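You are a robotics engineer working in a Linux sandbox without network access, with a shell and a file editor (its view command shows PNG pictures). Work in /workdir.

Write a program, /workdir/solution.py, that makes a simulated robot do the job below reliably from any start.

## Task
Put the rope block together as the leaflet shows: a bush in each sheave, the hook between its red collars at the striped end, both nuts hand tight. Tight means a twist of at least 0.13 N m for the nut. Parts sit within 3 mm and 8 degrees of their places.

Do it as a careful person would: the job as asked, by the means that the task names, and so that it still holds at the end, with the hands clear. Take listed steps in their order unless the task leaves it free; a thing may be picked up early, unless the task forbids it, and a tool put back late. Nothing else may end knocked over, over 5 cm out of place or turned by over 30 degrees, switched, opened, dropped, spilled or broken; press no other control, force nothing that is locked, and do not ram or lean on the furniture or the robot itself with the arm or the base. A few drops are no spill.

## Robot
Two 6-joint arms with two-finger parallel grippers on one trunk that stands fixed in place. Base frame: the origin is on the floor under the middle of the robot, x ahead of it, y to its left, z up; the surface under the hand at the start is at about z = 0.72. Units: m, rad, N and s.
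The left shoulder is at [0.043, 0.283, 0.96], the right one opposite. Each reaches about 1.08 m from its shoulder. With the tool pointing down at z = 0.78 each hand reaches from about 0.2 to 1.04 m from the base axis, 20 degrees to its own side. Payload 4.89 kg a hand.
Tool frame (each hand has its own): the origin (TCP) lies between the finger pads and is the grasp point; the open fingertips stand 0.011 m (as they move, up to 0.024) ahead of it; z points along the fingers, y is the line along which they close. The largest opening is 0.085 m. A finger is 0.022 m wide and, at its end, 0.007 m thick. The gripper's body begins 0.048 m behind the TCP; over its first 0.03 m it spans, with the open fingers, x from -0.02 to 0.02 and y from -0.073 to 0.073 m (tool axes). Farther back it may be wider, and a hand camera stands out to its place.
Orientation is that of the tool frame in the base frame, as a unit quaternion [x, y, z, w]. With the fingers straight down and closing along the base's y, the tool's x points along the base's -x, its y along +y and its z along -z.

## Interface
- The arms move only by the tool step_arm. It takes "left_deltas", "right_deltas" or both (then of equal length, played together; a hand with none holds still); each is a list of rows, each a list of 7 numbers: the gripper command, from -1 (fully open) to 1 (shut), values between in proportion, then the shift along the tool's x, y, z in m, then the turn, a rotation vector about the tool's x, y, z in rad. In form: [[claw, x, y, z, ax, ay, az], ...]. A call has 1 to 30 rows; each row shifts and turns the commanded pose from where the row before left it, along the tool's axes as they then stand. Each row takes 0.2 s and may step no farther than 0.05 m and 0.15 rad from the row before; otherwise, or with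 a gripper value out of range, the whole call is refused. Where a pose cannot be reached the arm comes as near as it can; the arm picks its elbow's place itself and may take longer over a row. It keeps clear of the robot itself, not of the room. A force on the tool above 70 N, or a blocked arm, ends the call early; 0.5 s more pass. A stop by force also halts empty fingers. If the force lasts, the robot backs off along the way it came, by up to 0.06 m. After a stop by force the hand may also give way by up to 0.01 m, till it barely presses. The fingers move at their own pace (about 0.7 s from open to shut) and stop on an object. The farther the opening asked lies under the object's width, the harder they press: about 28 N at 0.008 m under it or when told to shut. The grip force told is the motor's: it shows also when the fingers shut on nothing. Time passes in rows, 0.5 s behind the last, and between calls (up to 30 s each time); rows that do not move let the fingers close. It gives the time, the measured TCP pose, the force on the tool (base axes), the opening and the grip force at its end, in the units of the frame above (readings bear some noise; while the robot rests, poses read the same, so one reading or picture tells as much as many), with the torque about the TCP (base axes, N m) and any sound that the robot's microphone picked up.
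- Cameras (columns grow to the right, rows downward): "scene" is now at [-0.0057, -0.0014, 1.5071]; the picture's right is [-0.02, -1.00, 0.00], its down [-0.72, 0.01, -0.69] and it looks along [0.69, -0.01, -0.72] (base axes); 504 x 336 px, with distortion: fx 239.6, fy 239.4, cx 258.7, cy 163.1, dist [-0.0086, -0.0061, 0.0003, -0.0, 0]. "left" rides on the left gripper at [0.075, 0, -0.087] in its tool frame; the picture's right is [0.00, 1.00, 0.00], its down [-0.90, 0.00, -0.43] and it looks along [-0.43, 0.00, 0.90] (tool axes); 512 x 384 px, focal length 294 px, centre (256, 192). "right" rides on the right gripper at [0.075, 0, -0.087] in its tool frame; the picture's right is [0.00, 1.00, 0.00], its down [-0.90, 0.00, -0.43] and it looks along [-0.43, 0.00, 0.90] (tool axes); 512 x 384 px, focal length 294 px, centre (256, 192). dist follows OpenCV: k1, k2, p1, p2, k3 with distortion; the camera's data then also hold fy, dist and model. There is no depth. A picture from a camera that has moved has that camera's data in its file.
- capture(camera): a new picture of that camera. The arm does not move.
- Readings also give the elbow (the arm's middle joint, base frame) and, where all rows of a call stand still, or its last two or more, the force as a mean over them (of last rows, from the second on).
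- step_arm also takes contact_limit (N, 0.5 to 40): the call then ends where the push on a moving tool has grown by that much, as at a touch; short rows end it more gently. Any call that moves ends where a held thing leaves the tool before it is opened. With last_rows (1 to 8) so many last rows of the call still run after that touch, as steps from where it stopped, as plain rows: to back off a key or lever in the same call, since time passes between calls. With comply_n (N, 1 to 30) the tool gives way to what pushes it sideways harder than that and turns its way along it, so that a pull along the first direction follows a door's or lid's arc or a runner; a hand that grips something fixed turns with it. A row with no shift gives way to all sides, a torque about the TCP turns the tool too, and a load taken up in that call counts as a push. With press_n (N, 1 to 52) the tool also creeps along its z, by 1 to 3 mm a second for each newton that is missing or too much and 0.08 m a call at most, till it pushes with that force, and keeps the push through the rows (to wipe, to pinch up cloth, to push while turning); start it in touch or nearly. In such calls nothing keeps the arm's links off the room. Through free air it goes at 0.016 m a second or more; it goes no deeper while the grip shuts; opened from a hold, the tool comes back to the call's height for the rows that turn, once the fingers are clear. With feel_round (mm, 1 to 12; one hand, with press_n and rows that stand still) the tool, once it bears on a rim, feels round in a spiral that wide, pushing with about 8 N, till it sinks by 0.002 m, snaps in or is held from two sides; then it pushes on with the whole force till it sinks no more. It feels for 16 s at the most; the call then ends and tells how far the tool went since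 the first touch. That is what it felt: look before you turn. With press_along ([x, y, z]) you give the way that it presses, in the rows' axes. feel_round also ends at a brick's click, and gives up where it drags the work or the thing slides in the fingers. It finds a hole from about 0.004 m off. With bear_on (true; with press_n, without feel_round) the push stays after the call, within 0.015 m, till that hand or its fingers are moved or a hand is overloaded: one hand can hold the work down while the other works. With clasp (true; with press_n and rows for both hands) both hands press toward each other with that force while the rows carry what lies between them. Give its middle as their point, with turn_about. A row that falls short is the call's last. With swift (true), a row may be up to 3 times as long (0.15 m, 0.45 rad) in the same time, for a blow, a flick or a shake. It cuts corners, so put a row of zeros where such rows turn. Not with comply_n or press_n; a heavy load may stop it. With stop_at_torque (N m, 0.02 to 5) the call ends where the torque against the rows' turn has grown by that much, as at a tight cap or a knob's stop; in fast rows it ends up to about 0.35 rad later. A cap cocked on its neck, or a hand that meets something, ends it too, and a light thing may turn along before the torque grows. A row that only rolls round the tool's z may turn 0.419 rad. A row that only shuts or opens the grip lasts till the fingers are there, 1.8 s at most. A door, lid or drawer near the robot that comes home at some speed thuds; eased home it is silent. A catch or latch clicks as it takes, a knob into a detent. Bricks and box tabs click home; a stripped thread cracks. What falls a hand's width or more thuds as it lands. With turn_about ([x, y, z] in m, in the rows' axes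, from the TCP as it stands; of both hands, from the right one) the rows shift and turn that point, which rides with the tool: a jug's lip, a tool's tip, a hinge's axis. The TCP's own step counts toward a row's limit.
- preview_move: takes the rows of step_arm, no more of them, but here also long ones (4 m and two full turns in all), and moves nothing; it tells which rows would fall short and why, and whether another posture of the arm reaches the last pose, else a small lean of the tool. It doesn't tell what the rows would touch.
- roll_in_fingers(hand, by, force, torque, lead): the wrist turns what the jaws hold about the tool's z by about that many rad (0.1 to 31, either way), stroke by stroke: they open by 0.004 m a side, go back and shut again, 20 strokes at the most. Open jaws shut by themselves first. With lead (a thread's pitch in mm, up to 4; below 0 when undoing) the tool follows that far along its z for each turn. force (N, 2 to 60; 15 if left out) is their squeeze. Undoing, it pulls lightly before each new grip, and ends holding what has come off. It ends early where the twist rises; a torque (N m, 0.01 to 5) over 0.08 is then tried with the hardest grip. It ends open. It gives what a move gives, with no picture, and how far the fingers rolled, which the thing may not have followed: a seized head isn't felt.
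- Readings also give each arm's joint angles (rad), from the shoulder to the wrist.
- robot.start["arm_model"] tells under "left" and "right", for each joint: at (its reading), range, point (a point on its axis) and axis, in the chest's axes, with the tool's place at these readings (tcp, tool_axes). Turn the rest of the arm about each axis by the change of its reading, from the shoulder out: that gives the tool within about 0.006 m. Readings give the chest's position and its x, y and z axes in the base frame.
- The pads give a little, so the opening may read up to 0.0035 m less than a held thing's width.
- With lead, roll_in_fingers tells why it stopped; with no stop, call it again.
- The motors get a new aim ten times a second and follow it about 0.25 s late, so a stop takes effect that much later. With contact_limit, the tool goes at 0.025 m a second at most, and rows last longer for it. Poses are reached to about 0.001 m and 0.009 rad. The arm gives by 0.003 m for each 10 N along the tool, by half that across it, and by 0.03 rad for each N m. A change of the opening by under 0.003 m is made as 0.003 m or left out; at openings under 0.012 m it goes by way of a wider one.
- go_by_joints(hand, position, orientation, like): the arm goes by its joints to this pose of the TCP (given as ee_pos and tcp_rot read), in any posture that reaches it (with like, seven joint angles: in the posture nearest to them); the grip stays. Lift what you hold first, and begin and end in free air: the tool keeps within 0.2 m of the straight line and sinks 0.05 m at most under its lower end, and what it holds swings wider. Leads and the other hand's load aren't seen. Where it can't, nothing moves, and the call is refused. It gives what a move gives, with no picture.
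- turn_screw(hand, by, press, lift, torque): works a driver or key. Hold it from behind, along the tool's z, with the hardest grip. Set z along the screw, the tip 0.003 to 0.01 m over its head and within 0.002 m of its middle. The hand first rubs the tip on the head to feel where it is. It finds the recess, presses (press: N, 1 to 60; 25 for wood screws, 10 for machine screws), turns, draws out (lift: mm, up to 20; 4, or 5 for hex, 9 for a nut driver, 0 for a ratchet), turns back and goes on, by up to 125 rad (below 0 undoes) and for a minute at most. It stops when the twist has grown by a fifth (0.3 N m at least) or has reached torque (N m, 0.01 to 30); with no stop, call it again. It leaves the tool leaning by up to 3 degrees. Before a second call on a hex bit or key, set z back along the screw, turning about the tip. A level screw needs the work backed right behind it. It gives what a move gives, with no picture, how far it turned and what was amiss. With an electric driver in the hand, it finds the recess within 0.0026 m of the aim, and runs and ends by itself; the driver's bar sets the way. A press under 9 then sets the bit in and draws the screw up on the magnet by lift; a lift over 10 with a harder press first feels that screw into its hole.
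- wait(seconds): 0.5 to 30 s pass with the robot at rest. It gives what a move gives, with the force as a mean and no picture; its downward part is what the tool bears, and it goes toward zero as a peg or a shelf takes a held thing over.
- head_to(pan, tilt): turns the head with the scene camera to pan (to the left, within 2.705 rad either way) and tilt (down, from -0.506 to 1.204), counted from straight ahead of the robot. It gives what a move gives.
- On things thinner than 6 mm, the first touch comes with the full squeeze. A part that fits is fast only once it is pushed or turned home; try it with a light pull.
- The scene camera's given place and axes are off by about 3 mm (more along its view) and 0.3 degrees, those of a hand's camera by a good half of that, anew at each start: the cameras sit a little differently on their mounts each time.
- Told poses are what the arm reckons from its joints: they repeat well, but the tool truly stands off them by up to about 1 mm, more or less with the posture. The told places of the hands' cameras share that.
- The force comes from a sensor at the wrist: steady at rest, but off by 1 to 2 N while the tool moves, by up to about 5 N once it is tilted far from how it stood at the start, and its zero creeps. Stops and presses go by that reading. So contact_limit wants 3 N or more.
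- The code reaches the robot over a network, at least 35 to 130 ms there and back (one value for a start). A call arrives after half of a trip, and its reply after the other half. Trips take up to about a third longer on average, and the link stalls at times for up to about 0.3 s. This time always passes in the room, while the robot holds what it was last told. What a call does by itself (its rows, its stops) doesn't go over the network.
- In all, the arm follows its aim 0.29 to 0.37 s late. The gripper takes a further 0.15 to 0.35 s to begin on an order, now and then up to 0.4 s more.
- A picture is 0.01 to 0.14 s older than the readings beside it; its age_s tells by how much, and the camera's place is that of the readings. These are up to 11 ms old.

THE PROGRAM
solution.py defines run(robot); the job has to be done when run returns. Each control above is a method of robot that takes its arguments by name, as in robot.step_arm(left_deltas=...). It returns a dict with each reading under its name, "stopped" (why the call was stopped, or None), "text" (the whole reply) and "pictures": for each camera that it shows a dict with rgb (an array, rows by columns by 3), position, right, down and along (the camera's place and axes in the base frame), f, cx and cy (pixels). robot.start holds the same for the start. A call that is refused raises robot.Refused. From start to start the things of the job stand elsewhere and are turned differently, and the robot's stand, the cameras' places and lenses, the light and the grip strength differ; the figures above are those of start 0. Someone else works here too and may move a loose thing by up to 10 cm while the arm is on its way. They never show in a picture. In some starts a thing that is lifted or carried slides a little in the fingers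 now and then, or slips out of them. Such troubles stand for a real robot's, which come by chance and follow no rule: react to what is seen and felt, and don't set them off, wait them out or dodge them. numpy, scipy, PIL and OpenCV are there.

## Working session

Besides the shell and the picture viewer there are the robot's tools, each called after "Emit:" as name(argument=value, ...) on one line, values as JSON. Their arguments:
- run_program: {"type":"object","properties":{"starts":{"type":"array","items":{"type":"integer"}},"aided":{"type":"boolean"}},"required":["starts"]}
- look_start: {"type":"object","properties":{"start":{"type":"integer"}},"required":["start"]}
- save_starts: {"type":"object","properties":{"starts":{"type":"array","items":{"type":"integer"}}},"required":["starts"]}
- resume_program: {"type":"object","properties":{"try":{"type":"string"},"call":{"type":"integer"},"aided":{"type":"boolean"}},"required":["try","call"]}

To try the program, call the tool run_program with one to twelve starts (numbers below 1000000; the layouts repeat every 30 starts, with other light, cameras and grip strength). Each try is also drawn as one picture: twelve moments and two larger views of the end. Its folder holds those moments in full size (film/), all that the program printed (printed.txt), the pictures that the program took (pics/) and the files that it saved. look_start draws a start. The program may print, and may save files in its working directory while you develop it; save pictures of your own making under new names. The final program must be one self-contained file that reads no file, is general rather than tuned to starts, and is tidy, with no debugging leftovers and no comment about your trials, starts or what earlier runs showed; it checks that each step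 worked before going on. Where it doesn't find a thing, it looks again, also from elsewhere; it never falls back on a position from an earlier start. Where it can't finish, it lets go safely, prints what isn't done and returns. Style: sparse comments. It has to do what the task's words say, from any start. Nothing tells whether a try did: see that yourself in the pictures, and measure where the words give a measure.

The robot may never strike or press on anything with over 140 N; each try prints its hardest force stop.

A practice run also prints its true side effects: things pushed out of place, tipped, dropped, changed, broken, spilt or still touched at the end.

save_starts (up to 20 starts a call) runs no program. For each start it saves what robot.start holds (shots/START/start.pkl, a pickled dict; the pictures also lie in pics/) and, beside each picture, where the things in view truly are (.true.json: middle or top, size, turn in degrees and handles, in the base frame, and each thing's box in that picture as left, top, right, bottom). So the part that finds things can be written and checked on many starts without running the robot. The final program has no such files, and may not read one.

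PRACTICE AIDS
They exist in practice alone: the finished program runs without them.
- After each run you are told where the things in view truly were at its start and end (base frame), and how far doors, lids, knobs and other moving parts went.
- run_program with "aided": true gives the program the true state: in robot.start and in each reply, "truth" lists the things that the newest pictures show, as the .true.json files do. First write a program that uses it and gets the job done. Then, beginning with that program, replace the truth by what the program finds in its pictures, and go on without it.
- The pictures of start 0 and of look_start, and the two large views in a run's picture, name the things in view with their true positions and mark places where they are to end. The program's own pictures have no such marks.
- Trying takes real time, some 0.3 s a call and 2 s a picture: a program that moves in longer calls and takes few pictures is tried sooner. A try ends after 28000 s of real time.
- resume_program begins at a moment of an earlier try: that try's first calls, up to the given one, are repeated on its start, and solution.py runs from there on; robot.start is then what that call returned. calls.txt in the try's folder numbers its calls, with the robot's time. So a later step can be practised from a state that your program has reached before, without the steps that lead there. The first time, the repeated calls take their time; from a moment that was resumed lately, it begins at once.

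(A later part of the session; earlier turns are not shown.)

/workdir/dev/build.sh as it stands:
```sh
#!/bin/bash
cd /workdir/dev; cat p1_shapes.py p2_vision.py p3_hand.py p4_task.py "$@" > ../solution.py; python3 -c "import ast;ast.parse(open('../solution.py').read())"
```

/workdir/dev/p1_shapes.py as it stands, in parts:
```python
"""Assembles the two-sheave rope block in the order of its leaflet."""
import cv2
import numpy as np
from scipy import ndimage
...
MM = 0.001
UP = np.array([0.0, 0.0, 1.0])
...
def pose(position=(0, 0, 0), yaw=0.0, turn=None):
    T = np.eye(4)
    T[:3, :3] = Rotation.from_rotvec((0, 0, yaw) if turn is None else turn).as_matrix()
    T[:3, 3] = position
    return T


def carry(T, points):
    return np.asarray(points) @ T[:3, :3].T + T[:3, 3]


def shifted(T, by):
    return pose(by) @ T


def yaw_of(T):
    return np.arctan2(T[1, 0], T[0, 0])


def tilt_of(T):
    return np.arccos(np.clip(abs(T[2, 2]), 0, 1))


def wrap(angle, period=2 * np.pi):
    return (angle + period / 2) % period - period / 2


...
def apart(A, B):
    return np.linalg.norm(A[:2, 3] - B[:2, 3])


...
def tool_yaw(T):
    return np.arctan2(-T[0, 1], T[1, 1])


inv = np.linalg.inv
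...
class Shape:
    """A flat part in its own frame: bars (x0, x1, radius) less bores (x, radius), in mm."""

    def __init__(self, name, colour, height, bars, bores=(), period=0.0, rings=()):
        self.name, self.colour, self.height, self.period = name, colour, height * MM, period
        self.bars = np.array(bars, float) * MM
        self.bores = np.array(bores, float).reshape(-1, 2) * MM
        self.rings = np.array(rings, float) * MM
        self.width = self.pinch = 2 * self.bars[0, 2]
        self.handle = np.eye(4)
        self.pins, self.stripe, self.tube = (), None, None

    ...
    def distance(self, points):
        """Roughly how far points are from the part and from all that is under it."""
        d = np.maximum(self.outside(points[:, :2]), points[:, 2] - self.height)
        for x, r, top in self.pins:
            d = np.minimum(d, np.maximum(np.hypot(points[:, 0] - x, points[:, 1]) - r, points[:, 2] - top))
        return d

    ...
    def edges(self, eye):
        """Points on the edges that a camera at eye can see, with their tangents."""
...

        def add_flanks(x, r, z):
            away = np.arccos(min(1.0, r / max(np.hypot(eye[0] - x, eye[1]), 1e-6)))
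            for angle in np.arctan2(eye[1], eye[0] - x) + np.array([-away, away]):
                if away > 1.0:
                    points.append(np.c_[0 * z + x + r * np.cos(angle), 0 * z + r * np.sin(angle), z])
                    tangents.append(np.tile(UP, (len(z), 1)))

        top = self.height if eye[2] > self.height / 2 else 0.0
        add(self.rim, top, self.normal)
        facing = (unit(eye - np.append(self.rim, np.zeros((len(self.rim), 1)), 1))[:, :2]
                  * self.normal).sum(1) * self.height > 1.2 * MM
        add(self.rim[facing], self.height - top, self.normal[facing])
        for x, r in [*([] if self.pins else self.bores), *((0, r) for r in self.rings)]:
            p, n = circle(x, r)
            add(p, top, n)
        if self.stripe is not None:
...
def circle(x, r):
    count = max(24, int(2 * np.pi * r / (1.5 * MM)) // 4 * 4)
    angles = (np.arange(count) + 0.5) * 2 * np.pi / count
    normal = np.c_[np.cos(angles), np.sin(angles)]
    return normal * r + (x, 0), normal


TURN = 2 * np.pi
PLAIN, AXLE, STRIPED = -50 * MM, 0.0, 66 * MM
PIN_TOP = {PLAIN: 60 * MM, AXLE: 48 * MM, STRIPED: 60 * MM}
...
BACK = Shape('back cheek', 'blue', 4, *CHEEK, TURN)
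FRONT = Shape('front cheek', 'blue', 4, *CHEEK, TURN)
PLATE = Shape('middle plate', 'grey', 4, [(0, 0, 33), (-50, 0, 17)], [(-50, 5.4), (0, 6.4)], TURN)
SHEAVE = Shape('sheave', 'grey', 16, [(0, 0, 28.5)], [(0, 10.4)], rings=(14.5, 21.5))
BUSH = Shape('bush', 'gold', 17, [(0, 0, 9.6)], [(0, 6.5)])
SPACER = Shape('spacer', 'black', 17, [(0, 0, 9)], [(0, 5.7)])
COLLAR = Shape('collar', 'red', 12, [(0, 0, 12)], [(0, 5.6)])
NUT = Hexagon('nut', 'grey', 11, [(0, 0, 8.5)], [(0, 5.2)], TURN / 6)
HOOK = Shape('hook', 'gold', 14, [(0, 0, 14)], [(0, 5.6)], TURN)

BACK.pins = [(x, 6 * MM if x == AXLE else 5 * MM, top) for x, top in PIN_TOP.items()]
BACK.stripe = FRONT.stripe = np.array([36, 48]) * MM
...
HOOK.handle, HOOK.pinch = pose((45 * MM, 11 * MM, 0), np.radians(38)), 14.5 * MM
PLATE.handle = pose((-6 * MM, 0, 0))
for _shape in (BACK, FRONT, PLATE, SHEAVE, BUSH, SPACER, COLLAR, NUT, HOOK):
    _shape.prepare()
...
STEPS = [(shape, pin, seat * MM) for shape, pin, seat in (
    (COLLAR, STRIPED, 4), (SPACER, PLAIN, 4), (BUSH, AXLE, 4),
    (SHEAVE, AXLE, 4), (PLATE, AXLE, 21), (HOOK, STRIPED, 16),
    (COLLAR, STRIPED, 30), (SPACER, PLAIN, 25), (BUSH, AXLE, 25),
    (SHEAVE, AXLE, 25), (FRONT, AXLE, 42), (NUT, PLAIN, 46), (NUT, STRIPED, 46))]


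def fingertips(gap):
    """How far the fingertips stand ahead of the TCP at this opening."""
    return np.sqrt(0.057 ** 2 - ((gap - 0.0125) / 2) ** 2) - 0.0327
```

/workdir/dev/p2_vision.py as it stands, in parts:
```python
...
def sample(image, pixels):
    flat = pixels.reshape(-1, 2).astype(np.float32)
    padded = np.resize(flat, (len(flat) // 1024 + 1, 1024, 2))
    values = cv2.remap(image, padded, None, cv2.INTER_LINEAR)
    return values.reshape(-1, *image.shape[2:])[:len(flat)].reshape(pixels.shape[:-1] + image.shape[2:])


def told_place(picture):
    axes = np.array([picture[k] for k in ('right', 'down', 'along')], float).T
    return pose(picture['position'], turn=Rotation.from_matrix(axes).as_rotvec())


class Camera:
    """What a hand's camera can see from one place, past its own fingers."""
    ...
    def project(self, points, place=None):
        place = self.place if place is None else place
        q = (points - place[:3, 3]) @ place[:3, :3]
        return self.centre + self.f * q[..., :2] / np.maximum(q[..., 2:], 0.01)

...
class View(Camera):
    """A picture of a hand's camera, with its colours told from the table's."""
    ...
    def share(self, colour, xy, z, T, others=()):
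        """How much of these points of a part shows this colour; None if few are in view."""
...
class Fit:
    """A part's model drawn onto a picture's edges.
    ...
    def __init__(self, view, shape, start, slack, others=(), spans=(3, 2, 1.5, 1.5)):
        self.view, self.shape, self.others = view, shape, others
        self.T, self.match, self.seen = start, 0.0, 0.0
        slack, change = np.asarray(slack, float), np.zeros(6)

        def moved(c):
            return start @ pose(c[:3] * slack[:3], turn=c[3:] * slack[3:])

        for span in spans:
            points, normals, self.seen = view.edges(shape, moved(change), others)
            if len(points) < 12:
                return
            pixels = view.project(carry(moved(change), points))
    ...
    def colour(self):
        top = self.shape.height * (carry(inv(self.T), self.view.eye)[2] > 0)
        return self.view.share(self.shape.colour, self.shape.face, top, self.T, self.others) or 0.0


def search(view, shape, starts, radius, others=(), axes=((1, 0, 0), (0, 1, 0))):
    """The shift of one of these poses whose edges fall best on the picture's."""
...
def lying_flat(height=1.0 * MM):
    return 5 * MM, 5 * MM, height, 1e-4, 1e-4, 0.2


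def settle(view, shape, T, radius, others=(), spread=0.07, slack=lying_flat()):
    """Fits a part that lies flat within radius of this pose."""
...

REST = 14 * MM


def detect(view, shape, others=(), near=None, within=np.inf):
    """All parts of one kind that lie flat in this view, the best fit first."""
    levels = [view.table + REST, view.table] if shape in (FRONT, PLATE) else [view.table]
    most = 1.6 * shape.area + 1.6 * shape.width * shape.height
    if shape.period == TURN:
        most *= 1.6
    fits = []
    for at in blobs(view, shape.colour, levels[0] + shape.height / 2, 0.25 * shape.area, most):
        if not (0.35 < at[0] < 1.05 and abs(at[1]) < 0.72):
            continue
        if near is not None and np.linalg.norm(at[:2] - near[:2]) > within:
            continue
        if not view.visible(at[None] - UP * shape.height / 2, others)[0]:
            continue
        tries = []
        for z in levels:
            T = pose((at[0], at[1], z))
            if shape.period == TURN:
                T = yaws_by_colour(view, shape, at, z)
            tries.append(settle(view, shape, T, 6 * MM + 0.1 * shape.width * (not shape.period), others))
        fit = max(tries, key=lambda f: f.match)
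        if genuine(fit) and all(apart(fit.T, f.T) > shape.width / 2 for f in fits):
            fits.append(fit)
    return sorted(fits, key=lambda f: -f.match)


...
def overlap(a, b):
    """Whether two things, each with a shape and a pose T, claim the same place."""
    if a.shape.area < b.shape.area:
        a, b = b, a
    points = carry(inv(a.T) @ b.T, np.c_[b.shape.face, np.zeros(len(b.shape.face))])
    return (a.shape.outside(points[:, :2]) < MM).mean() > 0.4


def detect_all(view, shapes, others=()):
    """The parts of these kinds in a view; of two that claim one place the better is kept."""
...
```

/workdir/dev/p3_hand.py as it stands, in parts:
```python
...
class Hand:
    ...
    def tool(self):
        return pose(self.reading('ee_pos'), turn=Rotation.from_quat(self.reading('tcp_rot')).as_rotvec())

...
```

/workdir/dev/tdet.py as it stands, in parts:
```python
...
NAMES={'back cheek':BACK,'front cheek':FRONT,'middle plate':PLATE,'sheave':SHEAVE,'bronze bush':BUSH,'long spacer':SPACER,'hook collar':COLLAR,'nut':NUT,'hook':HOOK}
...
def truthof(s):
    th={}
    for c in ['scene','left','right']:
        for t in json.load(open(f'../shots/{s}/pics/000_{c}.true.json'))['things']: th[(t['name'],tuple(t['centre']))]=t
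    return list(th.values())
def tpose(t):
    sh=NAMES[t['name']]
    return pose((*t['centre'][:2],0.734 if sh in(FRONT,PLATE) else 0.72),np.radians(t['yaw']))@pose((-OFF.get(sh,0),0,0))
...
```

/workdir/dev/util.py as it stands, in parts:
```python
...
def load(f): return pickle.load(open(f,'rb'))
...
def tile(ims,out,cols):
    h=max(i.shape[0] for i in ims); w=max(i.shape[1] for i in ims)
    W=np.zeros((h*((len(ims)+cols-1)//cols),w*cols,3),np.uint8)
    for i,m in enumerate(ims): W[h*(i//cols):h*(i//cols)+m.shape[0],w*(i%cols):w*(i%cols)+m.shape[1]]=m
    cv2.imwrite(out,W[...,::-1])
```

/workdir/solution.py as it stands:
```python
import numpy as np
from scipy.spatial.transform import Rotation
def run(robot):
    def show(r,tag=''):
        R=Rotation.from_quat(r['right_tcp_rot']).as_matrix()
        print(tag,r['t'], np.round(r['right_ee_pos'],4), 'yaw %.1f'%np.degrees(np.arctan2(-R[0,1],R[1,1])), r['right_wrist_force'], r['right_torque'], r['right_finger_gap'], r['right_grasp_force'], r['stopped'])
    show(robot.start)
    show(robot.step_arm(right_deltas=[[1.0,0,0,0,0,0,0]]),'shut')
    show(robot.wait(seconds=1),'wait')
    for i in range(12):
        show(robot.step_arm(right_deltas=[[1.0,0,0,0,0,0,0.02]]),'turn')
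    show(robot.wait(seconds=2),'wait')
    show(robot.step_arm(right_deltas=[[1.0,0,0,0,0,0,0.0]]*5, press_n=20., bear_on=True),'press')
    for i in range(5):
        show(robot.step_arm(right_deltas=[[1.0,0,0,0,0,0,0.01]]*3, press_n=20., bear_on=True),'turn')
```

Emit:
resume_program(try="011_start0", call=238, aided=true)

```text
start 0: the program ran to its end; ended at 581 s after 21 calls; force stops 0; side effects: pb front is still touched; pb nut is still touched; picture: runs/012_start0/film.png
truly, at the start (base frame, m): back cheek middle [0.713, -0.013, 0.75], turned 2.0 degrees; middle plate middle [0.743, 0.209, 0.736], turned -56.0 degrees; front cheek middle [0.837, 0.249, 0.736], turned -56.0 degrees; sheave middle [0.628, 0.212, 0.728], turned 75.0 degrees; bronze bush middle [0.606, -0.024, 0.728], turned -109.0 degrees; long spacer middle [0.741, 0.083, 0.728], turned -61.0 degrees; hook collar middle [0.619, -0.082, 0.726], turned -101.0 degrees; sheave middle [0.617, 0.351, 0.728], turned 4.0 degrees; bronze bush middle [0.691, -0.096, 0.728], turned -66.0 degrees; long spacer middle [0.617, 0.11, 0.728], turned 164.0 degrees; hook collar middle [0.763, -0.096, 0.726], turned -94.0 degrees; hook middle [0.86, -0.085, 0.727], turned -114.0 degrees; nut middle [0.581, -0.167, 0.725], turned 71.0 degrees; nut middle [0.591, -0.262, 0.725], turned -70.0 degrees; plate rest middle [0.79, 0.228, 0.727], turned -56.0 degrees
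truly, at the end (base frame, m): back cheek middle [0.715, -0.022, 0.75], turned -7.0 degrees; middle plate middle [0.69, -0.019, 0.743], turned -7.0 degrees; front cheek middle [0.715, -0.022, 0.764], turned -7.0 degrees; sheave middle [0.707, -0.021, 0.753], turned -6.0 degrees; nut middle [0.657, -0.015, 0.771], turned 17.0 degrees; plate rest middle [0.79, 0.228, 0.727], turned -56.0 degrees; leaflet middle [1.072, 0.075, 0.853], turned -103.0 degrees; stove leg middle [0.677, 0.845, 0.808], turned -90.0 degrees
 553.1 [ 0.6571 -0.0151  0.7927] yaw 7.2 [0.2, 0.1, -0.2] [-0.03, 0.03, 0.0] 0.0304 0.0 the twist at the wrist rose to the torque asked for
shut 554.7 [ 0.6571 -0.0151  0.7927] yaw 7.1 [0.5, 0.5, -0.5] [-0.02, 0.04, -0.06] 0.017 27.3 None
wait 556.4 [ 0.6571 -0.0152  0.7927] yaw 7.1 [0.2, 0.2, -0.1] [-0.11, 0.01, -0.06] 0.017 27.5 None
turn 557.4 [ 0.657  -0.0152  0.7927] yaw 6.2 [-0.3, -0.1, 0.0] [-0.03, 0.03, 0.08] 0.0167 27.6 None
turn 558.4 [ 0.657  -0.0151  0.7927] yaw 5.3 [0.4, 0.1, -0.9] [0.01, 0.06, 0.27] 0.0167 27.8 None
turn 559.5 [ 0.657  -0.0149  0.7927] yaw 4.1 [0.1, 0.8, -0.2] [0.04, -0.01, 0.28] 0.017 27.5 None
turn 560.5 [ 0.6569 -0.0146  0.7927] yaw 3.0 [-0.8, 0.1, 0.3] [-0.01, 0.02, 0.3] 0.017 28.0 None
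turn 561.5 [ 0.6569 -0.0143  0.7926] yaw 2.0 [-0.6, 1.3, 0.1] [0.03, -0.05, 0.33] 0.017 27.6 None
turn 562.5 [ 0.6569 -0.0144  0.7926] yaw 0.9 [0.8, 3.3, 0.0] [0.02, 0.04, 0.3] 0.017 27.1 None
turn 563.6 [ 0.6569 -0.0144  0.7926] yaw -0.3 [-0.1, 2.8, -0.2] [0.09, -0.06, 0.34] 0.017 27.9 None
turn 564.8 [ 0.6569 -0.0145  0.7926] yaw -1.4 [0.3, 3.7, -0.2] [0.01, -0.08, 0.3] 0.017 27.5 None
turn 565.8 [ 0.6568 -0.0146  0.7926] yaw -2.6 [0.3, 3.5, 0.0] [-0.03, -0.02, 0.31] 0.017 27.8 None
turn 566.8 [ 0.6568 -0.0145  0.7926] yaw -3.8 [0.1, 1.1, 0.1] [0.01, 0.06, 0.32] 0.017 28.0 None
turn 567.8 [ 0.6568 -0.0145  0.7926] yaw -4.9 [0.8, 3.9, -0.2] [-0.04, 0.0, 0.3] 0.017 28.1 None
turn 568.9 [ 0.6568 -0.0146  0.7926] yaw -6.1 [1.0, 3.2, -0.3] [-0.01, 0.03, 0.32] 0.0177 27.6 None
wait 571.5 [ 0.6568 -0.0146  0.7927] yaw -6.4 [0.7, 3.1, -0.6] [0.05, 0.02, 0.18] 0.0177 28.4 None
press 573.3 [ 0.6572 -0.0146  0.7905] yaw -6.4 [-5.9, -0.6, 21.7] [0.13, 0.05, 0.21] 0.017 28.5 None
turn 575.0 [ 0.6571 -0.0146  0.7905] yaw -8.0 [-5.9, -0.5, 20.9] [0.19, -0.04, 0.24] 0.017 27.8 None
turn 576.4 [ 0.6572 -0.0145  0.7905] yaw -9.5 [-5.2, 0.6, 18.7] [0.09, 0.05, 0.25] 0.017 27.3 None
turn 577.8 [ 0.6572 -0.0144  0.7904] yaw -11.3 [-6.1, -0.2, 20.6] [0.14, 0.04, 0.26] 0.017 27.7 None
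turn 579.2 [ 0.6573 -0.0143  0.7904] yaw -12.9 [-6.9, -0.6, 22.0] [0.16, -0.16, 0.37] 0.017 27.5 None
turn 580.6 [ 0.6575 -0.0142  0.7902] yaw -14.7 [-4.7, 0.2, 18.4] [0.24, -0.15, 0.38] 0.017 27.5 None
```

```bash
cd /workdir; python3 - <<'E'
import pickle
for n in (229,233,235,237,239,241,243):
  d=pickle.load(open('runs/011_start0/v%d.pkl'%n,'rb'))
  print(n,[(t['name'][:5],t['centre'],t['yaw'],t['tilt']) for t in d['truth'] if t['name'] in('nut','hook','front cheek','back cheek')])
E
```

```text
229 [('back ', [0.715, -0.014, 0.75], 1.0, 0), ('front', [0.715, -0.014, 0.765], 1.0, 1), ('hook', [0.815, -0.015, 0.74], -4.0, 5), ('nut', [0.729, 0.065, 0.81], 61.0, 0)]
233 [('back ', [0.714, -0.014, 0.75], 1.0, 0), ('front', [0.714, -0.014, 0.765], 1.0, 1), ('hook', [0.815, -0.015, 0.74], -5.0, 5), ('nut', [0.656, -0.015, 0.78], 61.0, 0)]
235 [('back ', [0.715, -0.014, 0.75], 1.0, 0), ('front', [0.715, -0.014, 0.765], 1.0, 1), ('hook', [0.815, -0.016, 0.74], -5.0, 5), ('nut', [0.657, -0.015, 0.777], -78.0, 0)]
237 [('back ', [0.715, -0.014, 0.75], 1.0, 0), ('front', [0.715, -0.014, 0.765], 1.0, 1), ('hook', [0.815, -0.016, 0.74], -5.0, 5), ('nut', [0.657, -0.015, 0.773], 143.0, 0)]
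239 [('back ', [0.715, -0.017, 0.75], -1.0, 0), ('front', [0.715, -0.017, 0.764], -1.0, 0), ('hook', [0.815, -0.021, 0.743], -6.0, 0), ('nut', [0.657, -0.016, 0.771], 36.0, 0)]
241 [('back ', [0.714, -0.021, 0.75], -5.0, 0), ('front', [0.714, -0.021, 0.764], -5.0, 0), ('hook', [0.815, -0.032, 0.743], -10.0, 0), ('nut', [0.657, -0.016, 0.771], 30.0, 0)]
243 [('back ', [0.713, -0.028, 0.75], -12.0, 0), ('front', [0.713, -0.028, 0.764], -12.0, 0), ('hook', [0.811, -0.052, 0.743], -17.0, 0), ('nut', [0.656, -0.016, 0.771], 26.0, 0)]
```

```bash
cd /workdir/dev; cat > vz.py <<'E'
import sys,glob
exec(open('p1_shapes.py').read()+open('p2_vision.py').read())
from util import *
SH={s.name:s for s in (BACK,FRONT,PLATE,SHEAVE,BUSH,SPACER,COLLAR,NUT,HOOK)}
def vload(f):
    d=load(f); v=View(d['pic'],d['mount'],d['tool'],d['gap'],d['table']); v.d=d; return v
def zoom(v,fits,c=None,half=45,scale=6,gamma=0.6):
    if c is None: c=v.project(carry(fits[0].T,fits[0].shape.middle+UP*fits[0].shape.height/2))
    x0,y0=int(c[0]-half),int(c[1]-half)
    M=np.array([[1/scale,0,x0+0.5/scale-0.5],[0,1/scale,y0+0.5/scale-0.5]])
    im=cv2.warpAffine(v.rgb,M,(2*half*scale,2*half*scale),flags=cv2.INTER_CUBIC|cv2.WARP_INVERSE_MAP)
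    im=(255*(np.clip(im,0,255)/255)**gamma).astype(np.uint8)
    for f in fits:
        if not hasattr(f,'pairs'): continue
        uv=(v.project(carry(f.T,f.pairs[0]))-(x0,y0)+0.5)*scale-0.5
        for (u,w),c in zip(uv,f.pairs[3]): cv2.circle(im,(int(round(u)),int(round(w))),1,(0,255,0) if c>0.5 else (255,0,255),-1)
    return im
E
cat > t.py <<'E'
exec(open('vz.py').read())
ims=[]
for f in ['008_start0/v050','008_start0/v066','009_start0/v179','011_start0/v229','011_start0/v196','009_start0/v131']:
    v=vload('../runs/'+f+'.pkl'); sh=SH[v.d['load'][0]]; T=v.tool@v.d['load'][1]
    fit=Fit(v,sh,search(v,sh,[T],2.5*MM),(2*MM,2*MM,0.2*MM,0.005,0.005,0.05))
    big=sh in(SHEAVE,HOOK)
    ims.append(zoom(v,[fit],half=(150 if sh is HOOK else 100) if big else 50,scale=(2 if sh is HOOK else 3) if big else 6))
tile(ims,'m.png',3)
E
python3 t.py
```

```text
(no output)
```

View /workdir/dev/m.png

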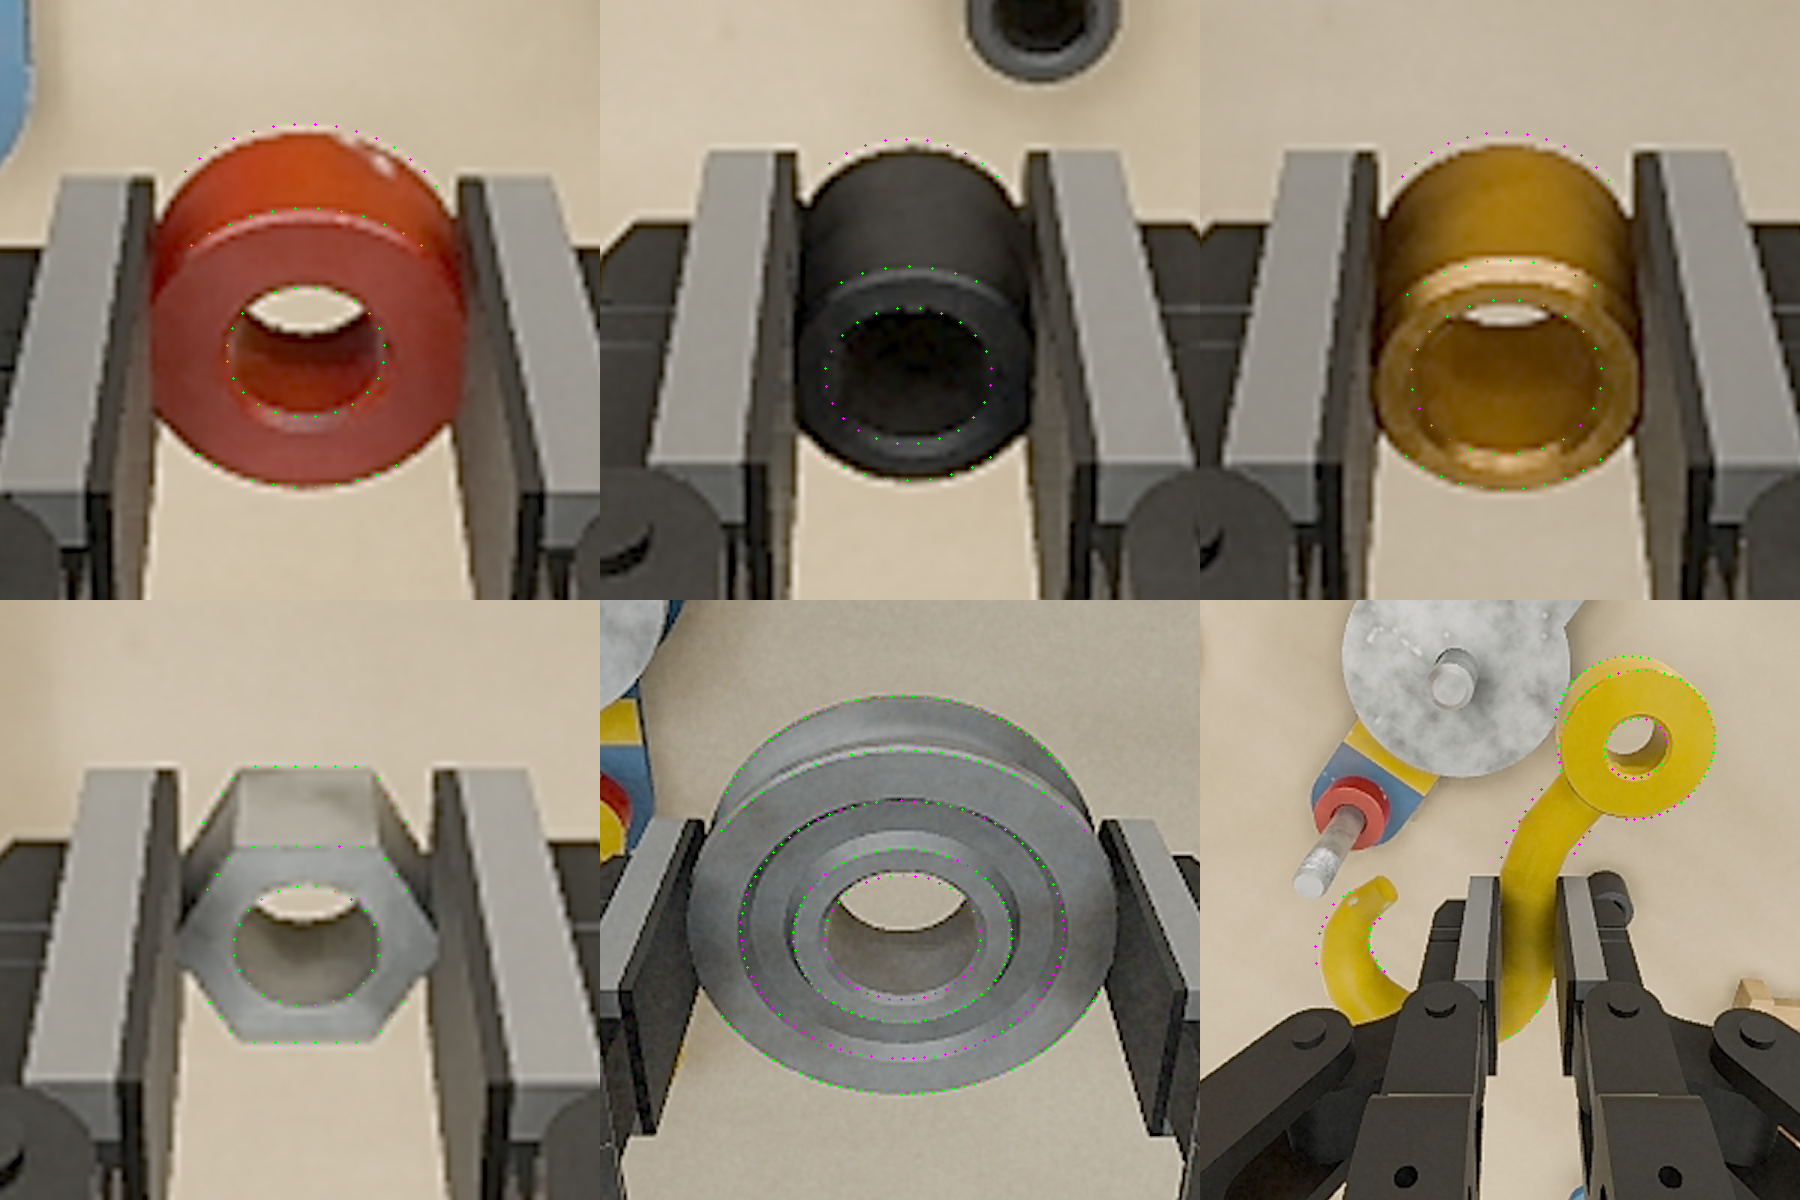

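```bash
cd /workdir/dev; cat > t.py <<'E'
exec(open('tdet.py').read().split("if __name__")[0])
np.set_printoptions(precision=1,suppress=True,linewidth=170)
for s in range(30):
    th=truthof(s); d={t['name']:t for t in th}
    if not all(k in d for k in('plate rest','front cheek','middle plate')): print(s,'miss'); continue
    r=d['plate rest']; R=pose((*r['centre'][:2],0.72),np.radians(r['yaw']))
    out=[]
    for n in('front cheek','middle plate'):
        T=inv(tpose(d[n]))@R; out+= [T[:2,3]*1000,round(np.degrees(yaw_of(T)))]
    if s<12 or abs(out[0][1]+50)>3: print(s,r['size'],*out,d.get('hook',{}).get('foot_top_z'),d.get('hook',{}).get('size'))
E
python3 t.py
```

```text
0 [0.054, 0.17, 0.014] [ -0.9 -50.7] 0 [-6.5 49.6] 0 [0.718, 0.736] [0.112, 0.061, 0.019]
1 [0.054, 0.17, 0.014] [ -1.  -50.7] 0 [-5.9 50. ] 0 [0.718, 0.736] [0.112, 0.061, 0.019]
2 [0.054, 0.17, 0.014] [ -1.6 -49.4] 0 [-6.6 49.9] 0 [0.718, 0.736] [0.112, 0.061, 0.019]
3 [0.054, 0.17, 0.014] [ -1.4 -50.4] 0 [-6.5 49.6] 0 [0.718, 0.736] [0.112, 0.061, 0.019]
4 [0.054, 0.17, 0.014] [ -0.5 -50.6] 0 [-6.3 50. ] 0 [0.718, 0.736] [0.112, 0.061, 0.019]
5 [0.054, 0.17, 0.014] [ -0.7 -49.7] 0 [-6.3 49.7] 0 [0.718, 0.736] [0.112, 0.061, 0.019]
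6 [0.054, 0.17, 0.014] [ -0.4 -49.9] 0 [-6.3 49.6] 0 [0.718, 0.736] [0.112, 0.061, 0.019]
7 [0.054, 0.17, 0.014] [ -1.1 -50.2] 0 [-5.9 49.9] 0 [0.718, 0.736] [0.112, 0.061, 0.019]
8 [0.054, 0.17, 0.014] [ -0.9 -49.9] 0 [-6.1 50.8] 0 [0.718, 0.736] [0.112, 0.061, 0.019]
9 [0.054, 0.17, 0.014] [ -0.4 -49.9] 0 [-5.9 50.7] 0 [0.718, 0.736] [0.112, 0.061, 0.019]
10 [0.054, 0.17, 0.014] [ -1.4 -49.6] 0 [-5.6 49.7] 0 [0.718, 0.736] [0.112, 0.061, 0.019]
11 [0.054, 0.17, 0.014] [ -0.7 -49.9] 0 [-6.3 50.1] 0 [0.718, 0.736] [0.112, 0.061, 0.019]
```

```bash
cd /workdir/dev; mkdir -p old; cp p?_*.py dbg.py old/; python3 - <<'E'
s=open('p1_shapes.py').read()
s=s.replace("""    def __init__(self, name, colour, height, bars, bores=(), period=0.0, rings=()):
        self.name, self.colour, self.height, self.period = name, colour, height * MM, period
""","""    def __init__(self, name, colour, height, bars, bores=(), period=0.0, rings=(), bevel=0.0):
        self.name, self.colour, self.period = name, colour, period
        self.height, self.bevel = height * MM, bevel * MM
""")
s=s.replace("top = self.height if eye[2] > self.height / 2 else 0.0","top = self.height - self.bevel if eye[2] > self.height / 2 else self.bevel")
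s=s.replace("[(0, 0, 9.6)], [(0, 6.5)])","[(0, 0, 9.6)], [(0, 6.5)], bevel=0.8)")
s=s.replace("[(0, 0, 9)], [(0, 5.7)])","[(0, 0, 9)], [(0, 5.6)], bevel=0.6)")
s=s.replace("[(0, 0, 12)], [(0, 5.6)])","[(0, 0, 12)], [(0, 5.6)], bevel=0.6)")
s=s.replace("""HOOK = Shape('hook', 'gold', 14, [(0, 0, 14)], [(0, 5.6)], TURN)
""","""HOOK = Shape('hook', 'gold', 14, [(0, 0, 14)], [(0, 5.6)], TURN)
REST = Shape('plate rest', 'table', 14, [(-68, 68, 30)])
""")
s=s.replace("""PLATE.handle = pose((-6 * MM, 0, 0))
for _shape in (BACK, FRONT, PLATE, SHEAVE, BUSH, SPACER, COLLAR, NUT, HOOK):""","""NUT.handle = pose(yaw=TURN / 12)
REST_UNDER = {FRONT: pose((-0.001, -0.05, 0), TURN / 4), PLATE: pose((-0.006, 0.05, 0), TURN / 4)}
for _shape in (BACK, FRONT, PLATE, SHEAVE, BUSH, SPACER, COLLAR, NUT, HOOK, REST):""")
s=s.replace("""def yaw_of(T):""","""def at_height(T, z):
    return shifted(T, (z - T[2, 3]) * UP)


def yaw_of(T):""")
open('p1_shapes.py','w').write(s)

s=open('p2_vision.py').read()
s=s.replace("""REST = 14 * MM


""","")
s=s.replace("view.table + REST,","view.table + REST.height,")
s=s.replace("""        slack, change = np.asarray(slack, float), np.zeros(6)
""","""        slack, change = np.array(slack, float), np.zeros(6)
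        slack[5] *= shape.period > 0
""")
open('p2_vision.py','w').write(s)
E
cat > p3_hand.py <<'E'
# ---------------------------------------------------------------- moving

class Trouble(Exception):
    """A step did not go as meant and has to be looked at again."""


def hand_points(gap):
    """Points on the hand's outside in the tool frame."""
    inner, tip = gap / 2, fingertips(gap)
    points = []
    for back, half, thick in ((0, 11, 7.5), (12, 11, 13), (28, 11, 16), (40, 15, 28), (55, 19, 38)):
        points += [(x * half * MM, side * (inner + y * thick * MM), tip - back * MM)
                   for x in (-1, 0, 1) for y in (0, 0.5, 1) for side in (-1, 1)]
    for angle in np.arange(12) * TURN / 12:
        c, s = np.cos(angle), np.sin(angle)
        points += [(0.038 * c, 0.074 * s, -0.07), (0.075 + 0.03 * c, 0.03 * s, -0.078),
                   (0.075 + 0.03 * c, 0.03 * s, -0.11), (0.045 * c, 0.045 * s, -0.15),
                   (0.06 * c, 0.06 * s, -0.23)]
    return np.array(points)


class Hand:
    WIDEST = 0.085

    def __init__(self, rig, side):
        self.rig, self.side = rig, side
        model = rig.now['arm_model'][side]
        self.shoulder = np.array(model['point'][0]) + rig.now['chest position']
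        self.picture = rig.now['pictures'][side]
        self.aim, self.opening = self.tool, self.WIDEST
        self.camera = inv(self.tool) @ told_place(self.picture)
        self.mount, self.calibrated = np.eye(4), False
        self.table = 0.72
        self.load, self.held = None, np.eye(4)

    def reading(self, name):
        return self.rig.now[f'{self.side}_{name}']

    @property
    def tool(self):
        return pose(self.reading('ee_pos'), turn=Rotation.from_quat(self.reading('tcp_rot')).as_rotvec())

    @property
    def gap(self):
        return self.reading('finger_gap')

    def bearing(self, position):
        """The direction of the arm's plane when the tool is at this position."""
        x, y = position[:2] - self.shoulder[:2]
        return np.arctan2(y, x) + np.sign(self.shoulder[1]) * np.arcsin(0.134 / max(np.hypot(x, y), 0.2))

    def twist(self, T):
        """How far the wrist is turned from its middle at this tool pose."""
        return wrap(tool_yaw(T) - self.bearing(T[:3, 3]))

    def heading(self, T):
        return self.bearing(T[:3, 3]) + self.twist(T)

    def spare(self, T):
        """How much reach is left at this tool pose; below 0 it is out of reach."""
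        wrist = carry(T, (0, 0, -0.242)) - self.shoulder
        out = np.sqrt(max(wrist[0] ** 2 + wrist[1] ** 2 - 0.134 ** 2, 0)) - 0.1
        return min(0.8 - np.hypot(out, wrist[2]), 0.3 * (2.85 - abs(self.twist(T))))

    def play(self, rows, **limits):
        claw = float(np.clip(1 - 2 * self.opening / self.WIDEST, -1, 1))
        rows = [[claw, *map(float, row)] for row in rows]
        for i in range(0, len(rows), 30):
            stopped = self.rig.call('step_arm', **{f'{self.side}_deltas': rows[i:i + 30]}, **limits)
            if stopped:
                return stopped
        return None

    def between(self, start, goal, count):
        """Poses on the straight way; the yaw never passes the wrist's end stop."""
        yaws = self.heading(start), self.heading(goal)
        leans = [Rotation.from_matrix((inv(tool_down(T[:3, 3], yaw)) @ T)[:3, :3]).as_rotvec()
                 for T, yaw in zip((start, goal), yaws)]
        return [tool_down(start[:3, 3] + s * (goal[:3, 3] - start[:3, 3]), yaws[0] + s * (yaws[1] - yaws[0]))
                @ pose(turn=leans[0] + s * (leans[1] - leans[0])) for s in np.linspace(0, 1, count + 1)]

    def move(self, goal, step=0.04, turn_step=0.13, **limits):
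        """Goes straight to a pose; tells why it stopped, if it did."""
        start, way = self.aim, goal[:3, 3] - self.aim[:3, 3]
        length = np.linalg.norm(way)
        turn = sum(np.linalg.norm(row[3:]) for row in rows_along(self.between(start, goal, 8)))
        path = self.between(start, goal, int(max(length / step, turn / turn_step)) + 1)
        stopped = self.play(rows_along(path), **limits)
        if stopped and turn < 0.02 and 'contact_limit' in limits:
            self.aim = shifted(start, way * ((self.tool - start)[:3, 3] @ way) / max(length, 1e-6) ** 2)
        elif stopped:
            self.aim = self.tool
        else:
            self.aim = goal
            self.reckon(0.7 if length > 0.05 else 0.0 if limits else 0.3)
        return stopped

    def reckon(self, gain):
        """Draws the pose that the arm is thought to aim at toward the measured one."""
        off = inv(self.aim) @ self.tool
        turn = Rotation.from_matrix(off[:3, :3]).as_rotvec()
        if np.linalg.norm(turn) > 0.03 or np.linalg.norm(off[:3, 3]) > 4 * MM:
            self.aim = self.tool
        else:
            self.aim = self.aim @ pose(gain * off[:3, 3], turn=0.4 * gain * turn)

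    def go(self, goal, step=0.04):
        stopped = self.move(goal, step)
        self.check_load()
        if stopped or np.linalg.norm((self.tool - goal)[:3, 3]) > 0.01:
            raise Trouble(f'the {self.side} hand did not get there ({stopped})')

    def lower(self, z, step=4 * MM, force=4.0):
        """Goes down to the height z; True if it touches something on the way."""
        stopped = self.move(at_height(self.aim, z), step, contact_limit=force)
        self.check_load()
        return stopped is not None

    def feel_down(self):
        """Feels round for a hole from a rim, and pushes on lightly."""
        self.play(np.zeros((2, 6)), press_n=6.0, feel_round=2.5)
        self.aim = self.tool
        self.check_load()

    def check_load(self):
        if self.load and self.gap < self.load.pinch - 5 * MM:
            name, self.load = self.load.name, None
            raise Trouble(f'the {name} slipped out of the fingers')

    def open_to(self, width):
        width = min(width, self.WIDEST)
        if abs(width - self.opening) > 1e-6:
            self.opening = width
            self.play([np.zeros(6)])

    def look(self):
        self.rig.call('capture', camera=self.side)
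        self.picture = self.rig.now['pictures'][self.side]
        tool = told_place(self.picture) @ inv(self.camera)
        return View(self.picture, self.mount, tool, self.gap, self.table)

    def would_see(self, tool):
        return Camera(self.picture, tool @ self.camera @ self.mount, tool, self.gap)

    def facing(self, point, yaw, height, lean=0.0, slope=-0.2):
        """The tool pose whose camera is this high over a point and has it in the upper picture."""
        T = tool_down((0, 0, 0), yaw, lean)
        camera = T @ self.camera
        ray = camera[:3, :3] @ (0, slope, 1)
        return shifted(T, point + ray * height / ray[2] - camera[:3, 3])


def rows_along(path):
    steps = [inv(a) @ b for a, b in zip(path, path[1:])]
    return [np.append(T[:3, 3], Rotation.from_matrix(T[:3, :3]).as_rotvec()) for T in steps]


class Rig:
    def __init__(self, robot):
        self.robot, self.now = robot, dict(robot.start)
        self.hands = [Hand(self, side) for side in ('left', 'right')]

    def call(self, control, **arguments):
        try:
            reply = getattr(self.robot, control)(**arguments)
        except self.robot.Refused as refusal:
            raise Trouble(f'{control} was refused ({refusal})') from refusal
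        self.now.update(reply)
        return reply.get('stopped')


E
cat > p4_task.py <<'E'
# ---------------------------------------------------------------- the table

KINDS = (FRONT, PLATE, SHEAVE, HOOK, COLLAR, BUSH, SPACER, NUT)


class Part:
    def __init__(self, shape, T, score=1.0, distance=1.0):
        self.shape, self.T, self.score, self.distance = shape, T, score, distance

    @classmethod
    def seen(cls, fit):
        return cls(fit.shape, fit.T, fit.match * fit.seen * min(1.0, fit.colour() / 0.7),
                   np.linalg.norm(fit.T[:3, 3] - fit.view.eye) / fit.seen)

    def update(self, new):
        self.score = max(self.score, new.score)
        if new.distance < 1.25 * self.distance or apart(new.T, self.T) > 0.012:
            turned = yaw_of(new.T) - yaw_of(self.T)
            back = wrap(turned, self.shape.period) - turned if self.shape.period else -turned
            self.T, self.distance = new.T @ pose(yaw=back), new.distance

    def outline(self):
        return carry(self.T, np.c_[self.shape.around, np.zeros(len(self.shape.around))])


class Bench:
    """What is known of the table: loose parts, the rest, bare wood, and the leaflet behind."""

    CELL = 0.005
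    X, Y = np.arange(0.35, 1.2, CELL), np.arange(-0.75, 0.75, CELL)

    def __init__(self):
        self.parts, self.rest = [], None
        self.cells = np.dstack(np.meshgrid(self.X, self.Y, indexing='ij'))
        self.bare = np.zeros(self.cells.shape[:2], bool)
        self.front = np.full(len(self.Y), 0.9)

    def map(self, view):
        pixels = view.project(np.dstack([self.cells, np.full(self.bare.shape, view.table)]))
        self.bare |= sample(view.colours['table'], pixels) > 0.6
        bare = ndimage.binary_opening(self.bare, iterations=2)
        labels, _ = ndimage.label(~bare & (self.X[:, None] > 0.85))
        behind = np.isin(labels, labels[-1][labels[-1] > 0])
        behind = ndimage.binary_opening(np.pad(behind, 6, 'edge'), np.ones((9, 9)))[6:-6, 6:-6]
        self.front = ndimage.minimum_filter1d(self.X[np.where(behind.any(0), behind.argmax(0), -1)], 5)

    def note(self, view, fits, others=()):
        """Takes in the parts found in a view, and forgets those that have plainly gone."""
        for old in list(self.parts):
            if not any(overlap(old, fit) for fit in fits) and view.edges(old.shape, old.T, others)[2] > 0.9:
                seen = view.share(old.shape.colour, old.shape.face, old.shape.height / 2, old.T, others)
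                if seen is not None and seen < 0.15:
                    self.parts.remove(old)
        for new in map(Part.seen, fits):
            rivals = [old for old in self.parts if overlap(old, new)]
            same = [old for old in rivals if old.shape is new.shape]
            if same:
                same[0].update(new)
            elif all(old.score < new.score for old in rivals):
                self.parts = [old for old in self.parts if old not in rivals] + [new]
        if self.rest:
            self.parts = [p for p in self.parts if p.shape in REST_UNDER or not overlap(p, self.rest)]

    def place_rest(self, table):
        for shape, offset in REST_UNDER.items():
            for part in self.best(shape, 1):
                if self.rest is None and part.T[2, 3] > table + REST.height / 2:
                    self.rest = Part(REST, at_height(part.T @ offset, table))

    def best(self, shape, count):
        return sorted((p for p in self.parts if p.shape is shape), key=lambda p: -p.score)[:count]

    def from_leaflet(self, points, table):
        front = np.interp(points[:, 1], self.Y, self.front)
        rise = points[:, 2] - table
        return np.maximum(0.94 * (front + 0.3 * rise - points[:, 0]), rise - 0.275).min()


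def distance_to(things, points):
    return min([1.0] + [shape.distance(carry(inv(T), points)).min() for shape, T in things])


# ---------------------------------------------------------------- getting about and looking

class Site:
    """The two hands over the table, and the block as far as it is built."""

    def __init__(self, robot):
        self.rig, self.bench = Rig(robot), Bench()
        self.hands = self.rig.hands
        self.block, self.done = None, 0

    def seat(self, step):
        return self.block @ pose((step[1], 0, step[2]))

    def stack(self):
        return [(step[0], self.seat(step)) for step in STEPS[:self.done]]

    def built(self):
        return [] if self.block is None else [(BACK, self.block), *self.stack()]

    def obstacles(self, but=None):
        things = [p for p in self.bench.parts if p is not but]
        if self.bench.rest and not (but and but.shape in REST_UNDER):
            things.append(self.bench.rest)
        return [(p.shape, p.T) for p in things] + self.built()

    def clearance(self, hand, tool, gap, things=()):
        points = carry(tool, hand_points(gap))
        near = [(shape, T) for shape, T in things if apart(T, tool) < 0.25]
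        return min(self.bench.from_leaflet(points, hand.table), distance_to(near, points))

    def travel_height(self, hand):
        below = fingertips(0.02)
        if hand.load:
            below = max(below, carry(hand.held, np.c_[hand.load.around, np.zeros(len(hand.load.around))])[:, 2].max())
        return hand.table + 0.075 + below

    def travel(self, hand, goal):
        """Up, over everything on the table, and on to a pose; the other hand makes room."""
        for other in self.hands:
            if other is not hand:
                self.park(other)
        self.cross(hand, goal)

    def rise(self, hand):
        if hand.aim[2, 3] < self.travel_height(hand) - 3 * MM:
            hand.go(at_height(hand.aim, self.travel_height(hand)), 0.02)

    def cross(self, hand, goal):
        self.rise(hand)
        over = at_height(goal, max(goal[2, 3], self.travel_height(hand)))
        points = hand_points(hand.gap)
        if hand.load:
            points = np.vstack([points, Part(hand.load, hand.held).outline()])
        room = [self.bench.from_leaflet(carry(T, points), hand.table) for T in hand.between(hand.aim, over, 16)]
        if min(room) < min(0.02, room[0] - 2 * MM, room[-1] - 2 * MM):
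            for T in (hand.aim, over):
                if T[0, 3] > 0.76:
                    hand.go(shifted(T, (0.75 - T[0, 3], 0, 0)))
        hand.go(over)
        if over[2, 3] > goal[2, 3] + MM:
            hand.go(goal)

    def park(self, hand):
        place = tool_down((0.48, np.sign(hand.shoulder[1]) * 0.48, hand.table + 0.28))
        if np.linalg.norm((hand.aim - place)[:3, 3]) > 0.02:
            self.cross(hand, place)

    def vantage(self, hand, point, yaw, height, lean=0.0):
        """A free pose within reach from which the camera sees this point."""
        for slope in (-0.2, -0.1, 0.0, 0.1):
            goal = hand.facing(point, yaw, height, lean, slope)
            goal[2, 3] = max(goal[2, 3], self.travel_height(hand))
            if hand.spare(goal) > 0 and self.clearance(hand, goal, hand.gap) > 0.01:
                return goal
        return None

    def observe(self, hand):
        view = hand.look()
        shapes = KINDS if self.block is not None else (BACK, *KINDS)
        self.bench.note(view, detect_all(view, shapes, self.built()), self.built())
        return view

    def survey(self, height, shift):
        """Looks over the whole table with both hands."""
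        for hand, columns in zip(self.hands, ((0.42, 0.14), (-0.38, -0.12))):
            hand.open_to(hand.WIDEST)
            for x, y in ((0.56, columns[0]), (0.77, columns[0]), (0.77, columns[1]), (0.56, columns[1])):
                self.travel(hand, tool_down((x, y + shift, hand.table + height)))
                self.bench.map(self.observe(hand))
        self.bench.place_rest(self.hands[0].table)
        if self.block is None and self.bench.best(BACK, 1):
            self.block = self.bench.best(BACK, 1)[0].T
            self.bench.parts = [p for p in self.bench.parts if p.shape is not BACK]

    def needed(self, shape):
        return sum(step[0] is shape for step in STEPS[self.done:])

    def missing(self):
        lost = [shape for shape in KINDS if len(self.bench.best(shape, 9)) < self.needed(shape)]
        return lost + [BACK] * (self.block is None)

    def look_round(self, hand, point):
        """Looks at the table round a point from well above."""
        hand.open_to(hand.WIDEST)
        goal = self.vantage(hand, np.append(point[:2], hand.table), hand.bearing(point), 0.3)
        if goal is not None:
            self.travel(hand, goal)
            return self.observe(hand)
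        return None

    def find_parts(self, shape):
        for height, shift in ((0.28, 0.0), (0.22, 0.08), (0.22, -0.08)):
            if self.missing():
                self.survey(height, shift)
        if self.block is None:
            raise Trouble('the back cheek is not to be seen')
        if not self.bench.best(shape, 1):
            raise Trouble(f'no {shape.name} is to be seen')

    def fit_block(self, view, held=()):
        """Finds the back cheek near where it last stood."""
        start = pose((*self.block[:2, 3], view.table), yaw_of(self.block))
        for radius, spread in ((5 * MM, 0.03), (14 * MM, 0.2)):
            fit = settle(view, BACK, start, radius, [*self.stack(), *held], spread, lying_flat(0.6 * MM))
            if fit.match > 0.55 and fit.seen > 0.2:
                self.block = fit.T
                return fit
        return None

    def calibrate(self, hand):
        """Works out how the camera sits on the hand from several views of the back cheek."""
        hand.open_to(hand.WIDEST)
        fits = []
        for turn, lean, height in ((0, 0, 0.27), (-1.4, 0, 0.21), (0, 0.3, 0.24), (1.4, 0, 0.21), (0, -0.3, 0.2)):
            middle = carry(self.block, BACK.middle)
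            goal = self.vantage(hand, middle, hand.bearing(middle) + turn, height, lean)
            if goal is None:
                continue
            self.travel(hand, goal)
            view = hand.look()
            fit = self.fit_block(view) or self.spot_block(view)
            if fit and fit.seen > 0.4:
                fits = [f for f in fits if apart(f.T, fit.T) < 0.01] + [fit]
        if len(fits) < 3:
            return

        def unpack(v):
            block = fits[0].T @ pose(v[6:9] * (0.02, 0.02, 0), v[9] * 0.2)
            return (hand.mount @ pose(v[:3] * 1.5 * MM, turn=v[3:6] * 0.003),
                    at_height(block, hand.table + v[8] * 0.5 * MM))

        def misses(v):
            mount, block = unpack(v)
            out = [v]
            for fit, wobble in zip(fits, v[10:].reshape(-1, 3)):
                points, found, normals, trust = fit.pairs
                pixels = fit.view.project(carry(block, points), shifted(fit.view.told @ mount, wobble * 0.25 * MM))
                out.append(((pixels - found) * normals).sum(1) * trust)
            return np.concatenate(out)

        solved = least_squares(misses, np.zeros(10 + 3 * len(fits))).x
        if np.abs(solved[10:]).max() < 5:
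            hand.mount, self.block = unpack(solved)
            hand.table, hand.calibrated = self.block[2, 3], True

    def spot_block(self, view):
        found = detect(view, BACK)
        if found:
            self.block = found[0].T
            return found[0]
        return None


# ---------------------------------------------------------------- the job

PITCH = 1.5 * MM
TIGHT = 0.2


def open_width(shape):
    return min(shape.pinch + 0.014, Hand.WIDEST)


class Job(Site):

    # -- choosing grips and places

    def grips(self, hand, part):
        """The tool poses in a part's frame by which this hand can take it, each with its merit."""
        shape = part.shape
        tips = {SHEAVE: 1.2, NUT: 3.0}.get(shape, 2.0) * MM
        if shape in REST_UNDER:
            tips = -4 * MM if part.T[2, 3] > hand.table + REST.height / 2 else 0.6 * MM
        things = self.obstacles(part)
        for turn in np.arange(0, TURN - 0.01, min(shape.period, TURN / 2) or TURN / 24):
            grip = shape.handle @ tool_down((0, 0, tips + fingertips(shape.pinch)), turn)
            merit = self.ease(hand, part.T @ grip, shape, things)
            if merit is not None:
                yield grip, merit - turn * (shape is HOOK)

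    def ease(self, hand, tool, shape, things=()):
        """How easy a pose is for a hand that is open round this part; None if it cannot be."""
        spare = min(hand.spare(tool), hand.spare(shifted(tool, 0.08 * UP)))
        room = self.clearance(hand, tool, open_width(shape), things) if spare > 0 else 0.0
        if room < 1.5 * MM:
            return None
        return min(room, 0.012) / 0.006 + min(spare, 0.04) / 0.04 - 0.3 * abs(hand.twist(tool))

    def setting(self, hand, step, grip):
        """The best tool pose that seats a part held in this grip, with its merit; or None."""
        shape, seat = step[0], self.seat(step)
        if shape.period == TURN:
            goals = [seat @ grip]
        elif shape is NUT:
            stroke = self.stroke(hand, seat @ grip)
            goals = [at_yaw(seat, grip, stroke[0])] if stroke else []
        else:
            goals = [at_yaw(seat, grip, yaw_of(seat) + turn) for turn in (0, np.pi)]
        options = [(goal, merit) for goal in goals if (merit := self.ease(hand, goal, shape)) is not None]
        return max(options, key=lambda option: option[1], default=None)

    def stroke(self, hand, tool):
        """The yaw at which the longest free turn of a nut begins, and its length."""
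        place = tool[:3, 3]
        for sixths in (3, 2, 1):
            for middle in sorted(np.arange(-8, 9) * 0.25, key=abs):
                yaws = hand.bearing(place) + middle + np.linspace(0.5, -0.5, 9) * sixths * NUT.period
                if all(hand.spare(T) > 0 and self.clearance(hand, T, open_width(NUT)) > 6 * MM
                       for T in (tool_down(place, yaw) for yaw in yaws)):
                    return yaws[0], sixths * NUT.period
        return None

    def plan(self, step, parts):
        """The best hand, part and grip that lead straight to this step's seat."""
        plans = []
        for hand, part in itertools.product(self.hands, parts):
            grips = sorted(self.grips(hand, part), key=lambda option: -option[1])
            for grip, merit in grips[:2 if part.shape.period == TURN else 1]:
                if setting := self.setting(hand, step, grip):
                    plans.append((merit + setting[1] + 3 * hand.calibrated, hand, part, grip))
        return max(plans, key=lambda plan: plan[0])[1:] if plans else None

    def free_places(self, hand, shape, grip, but=None):
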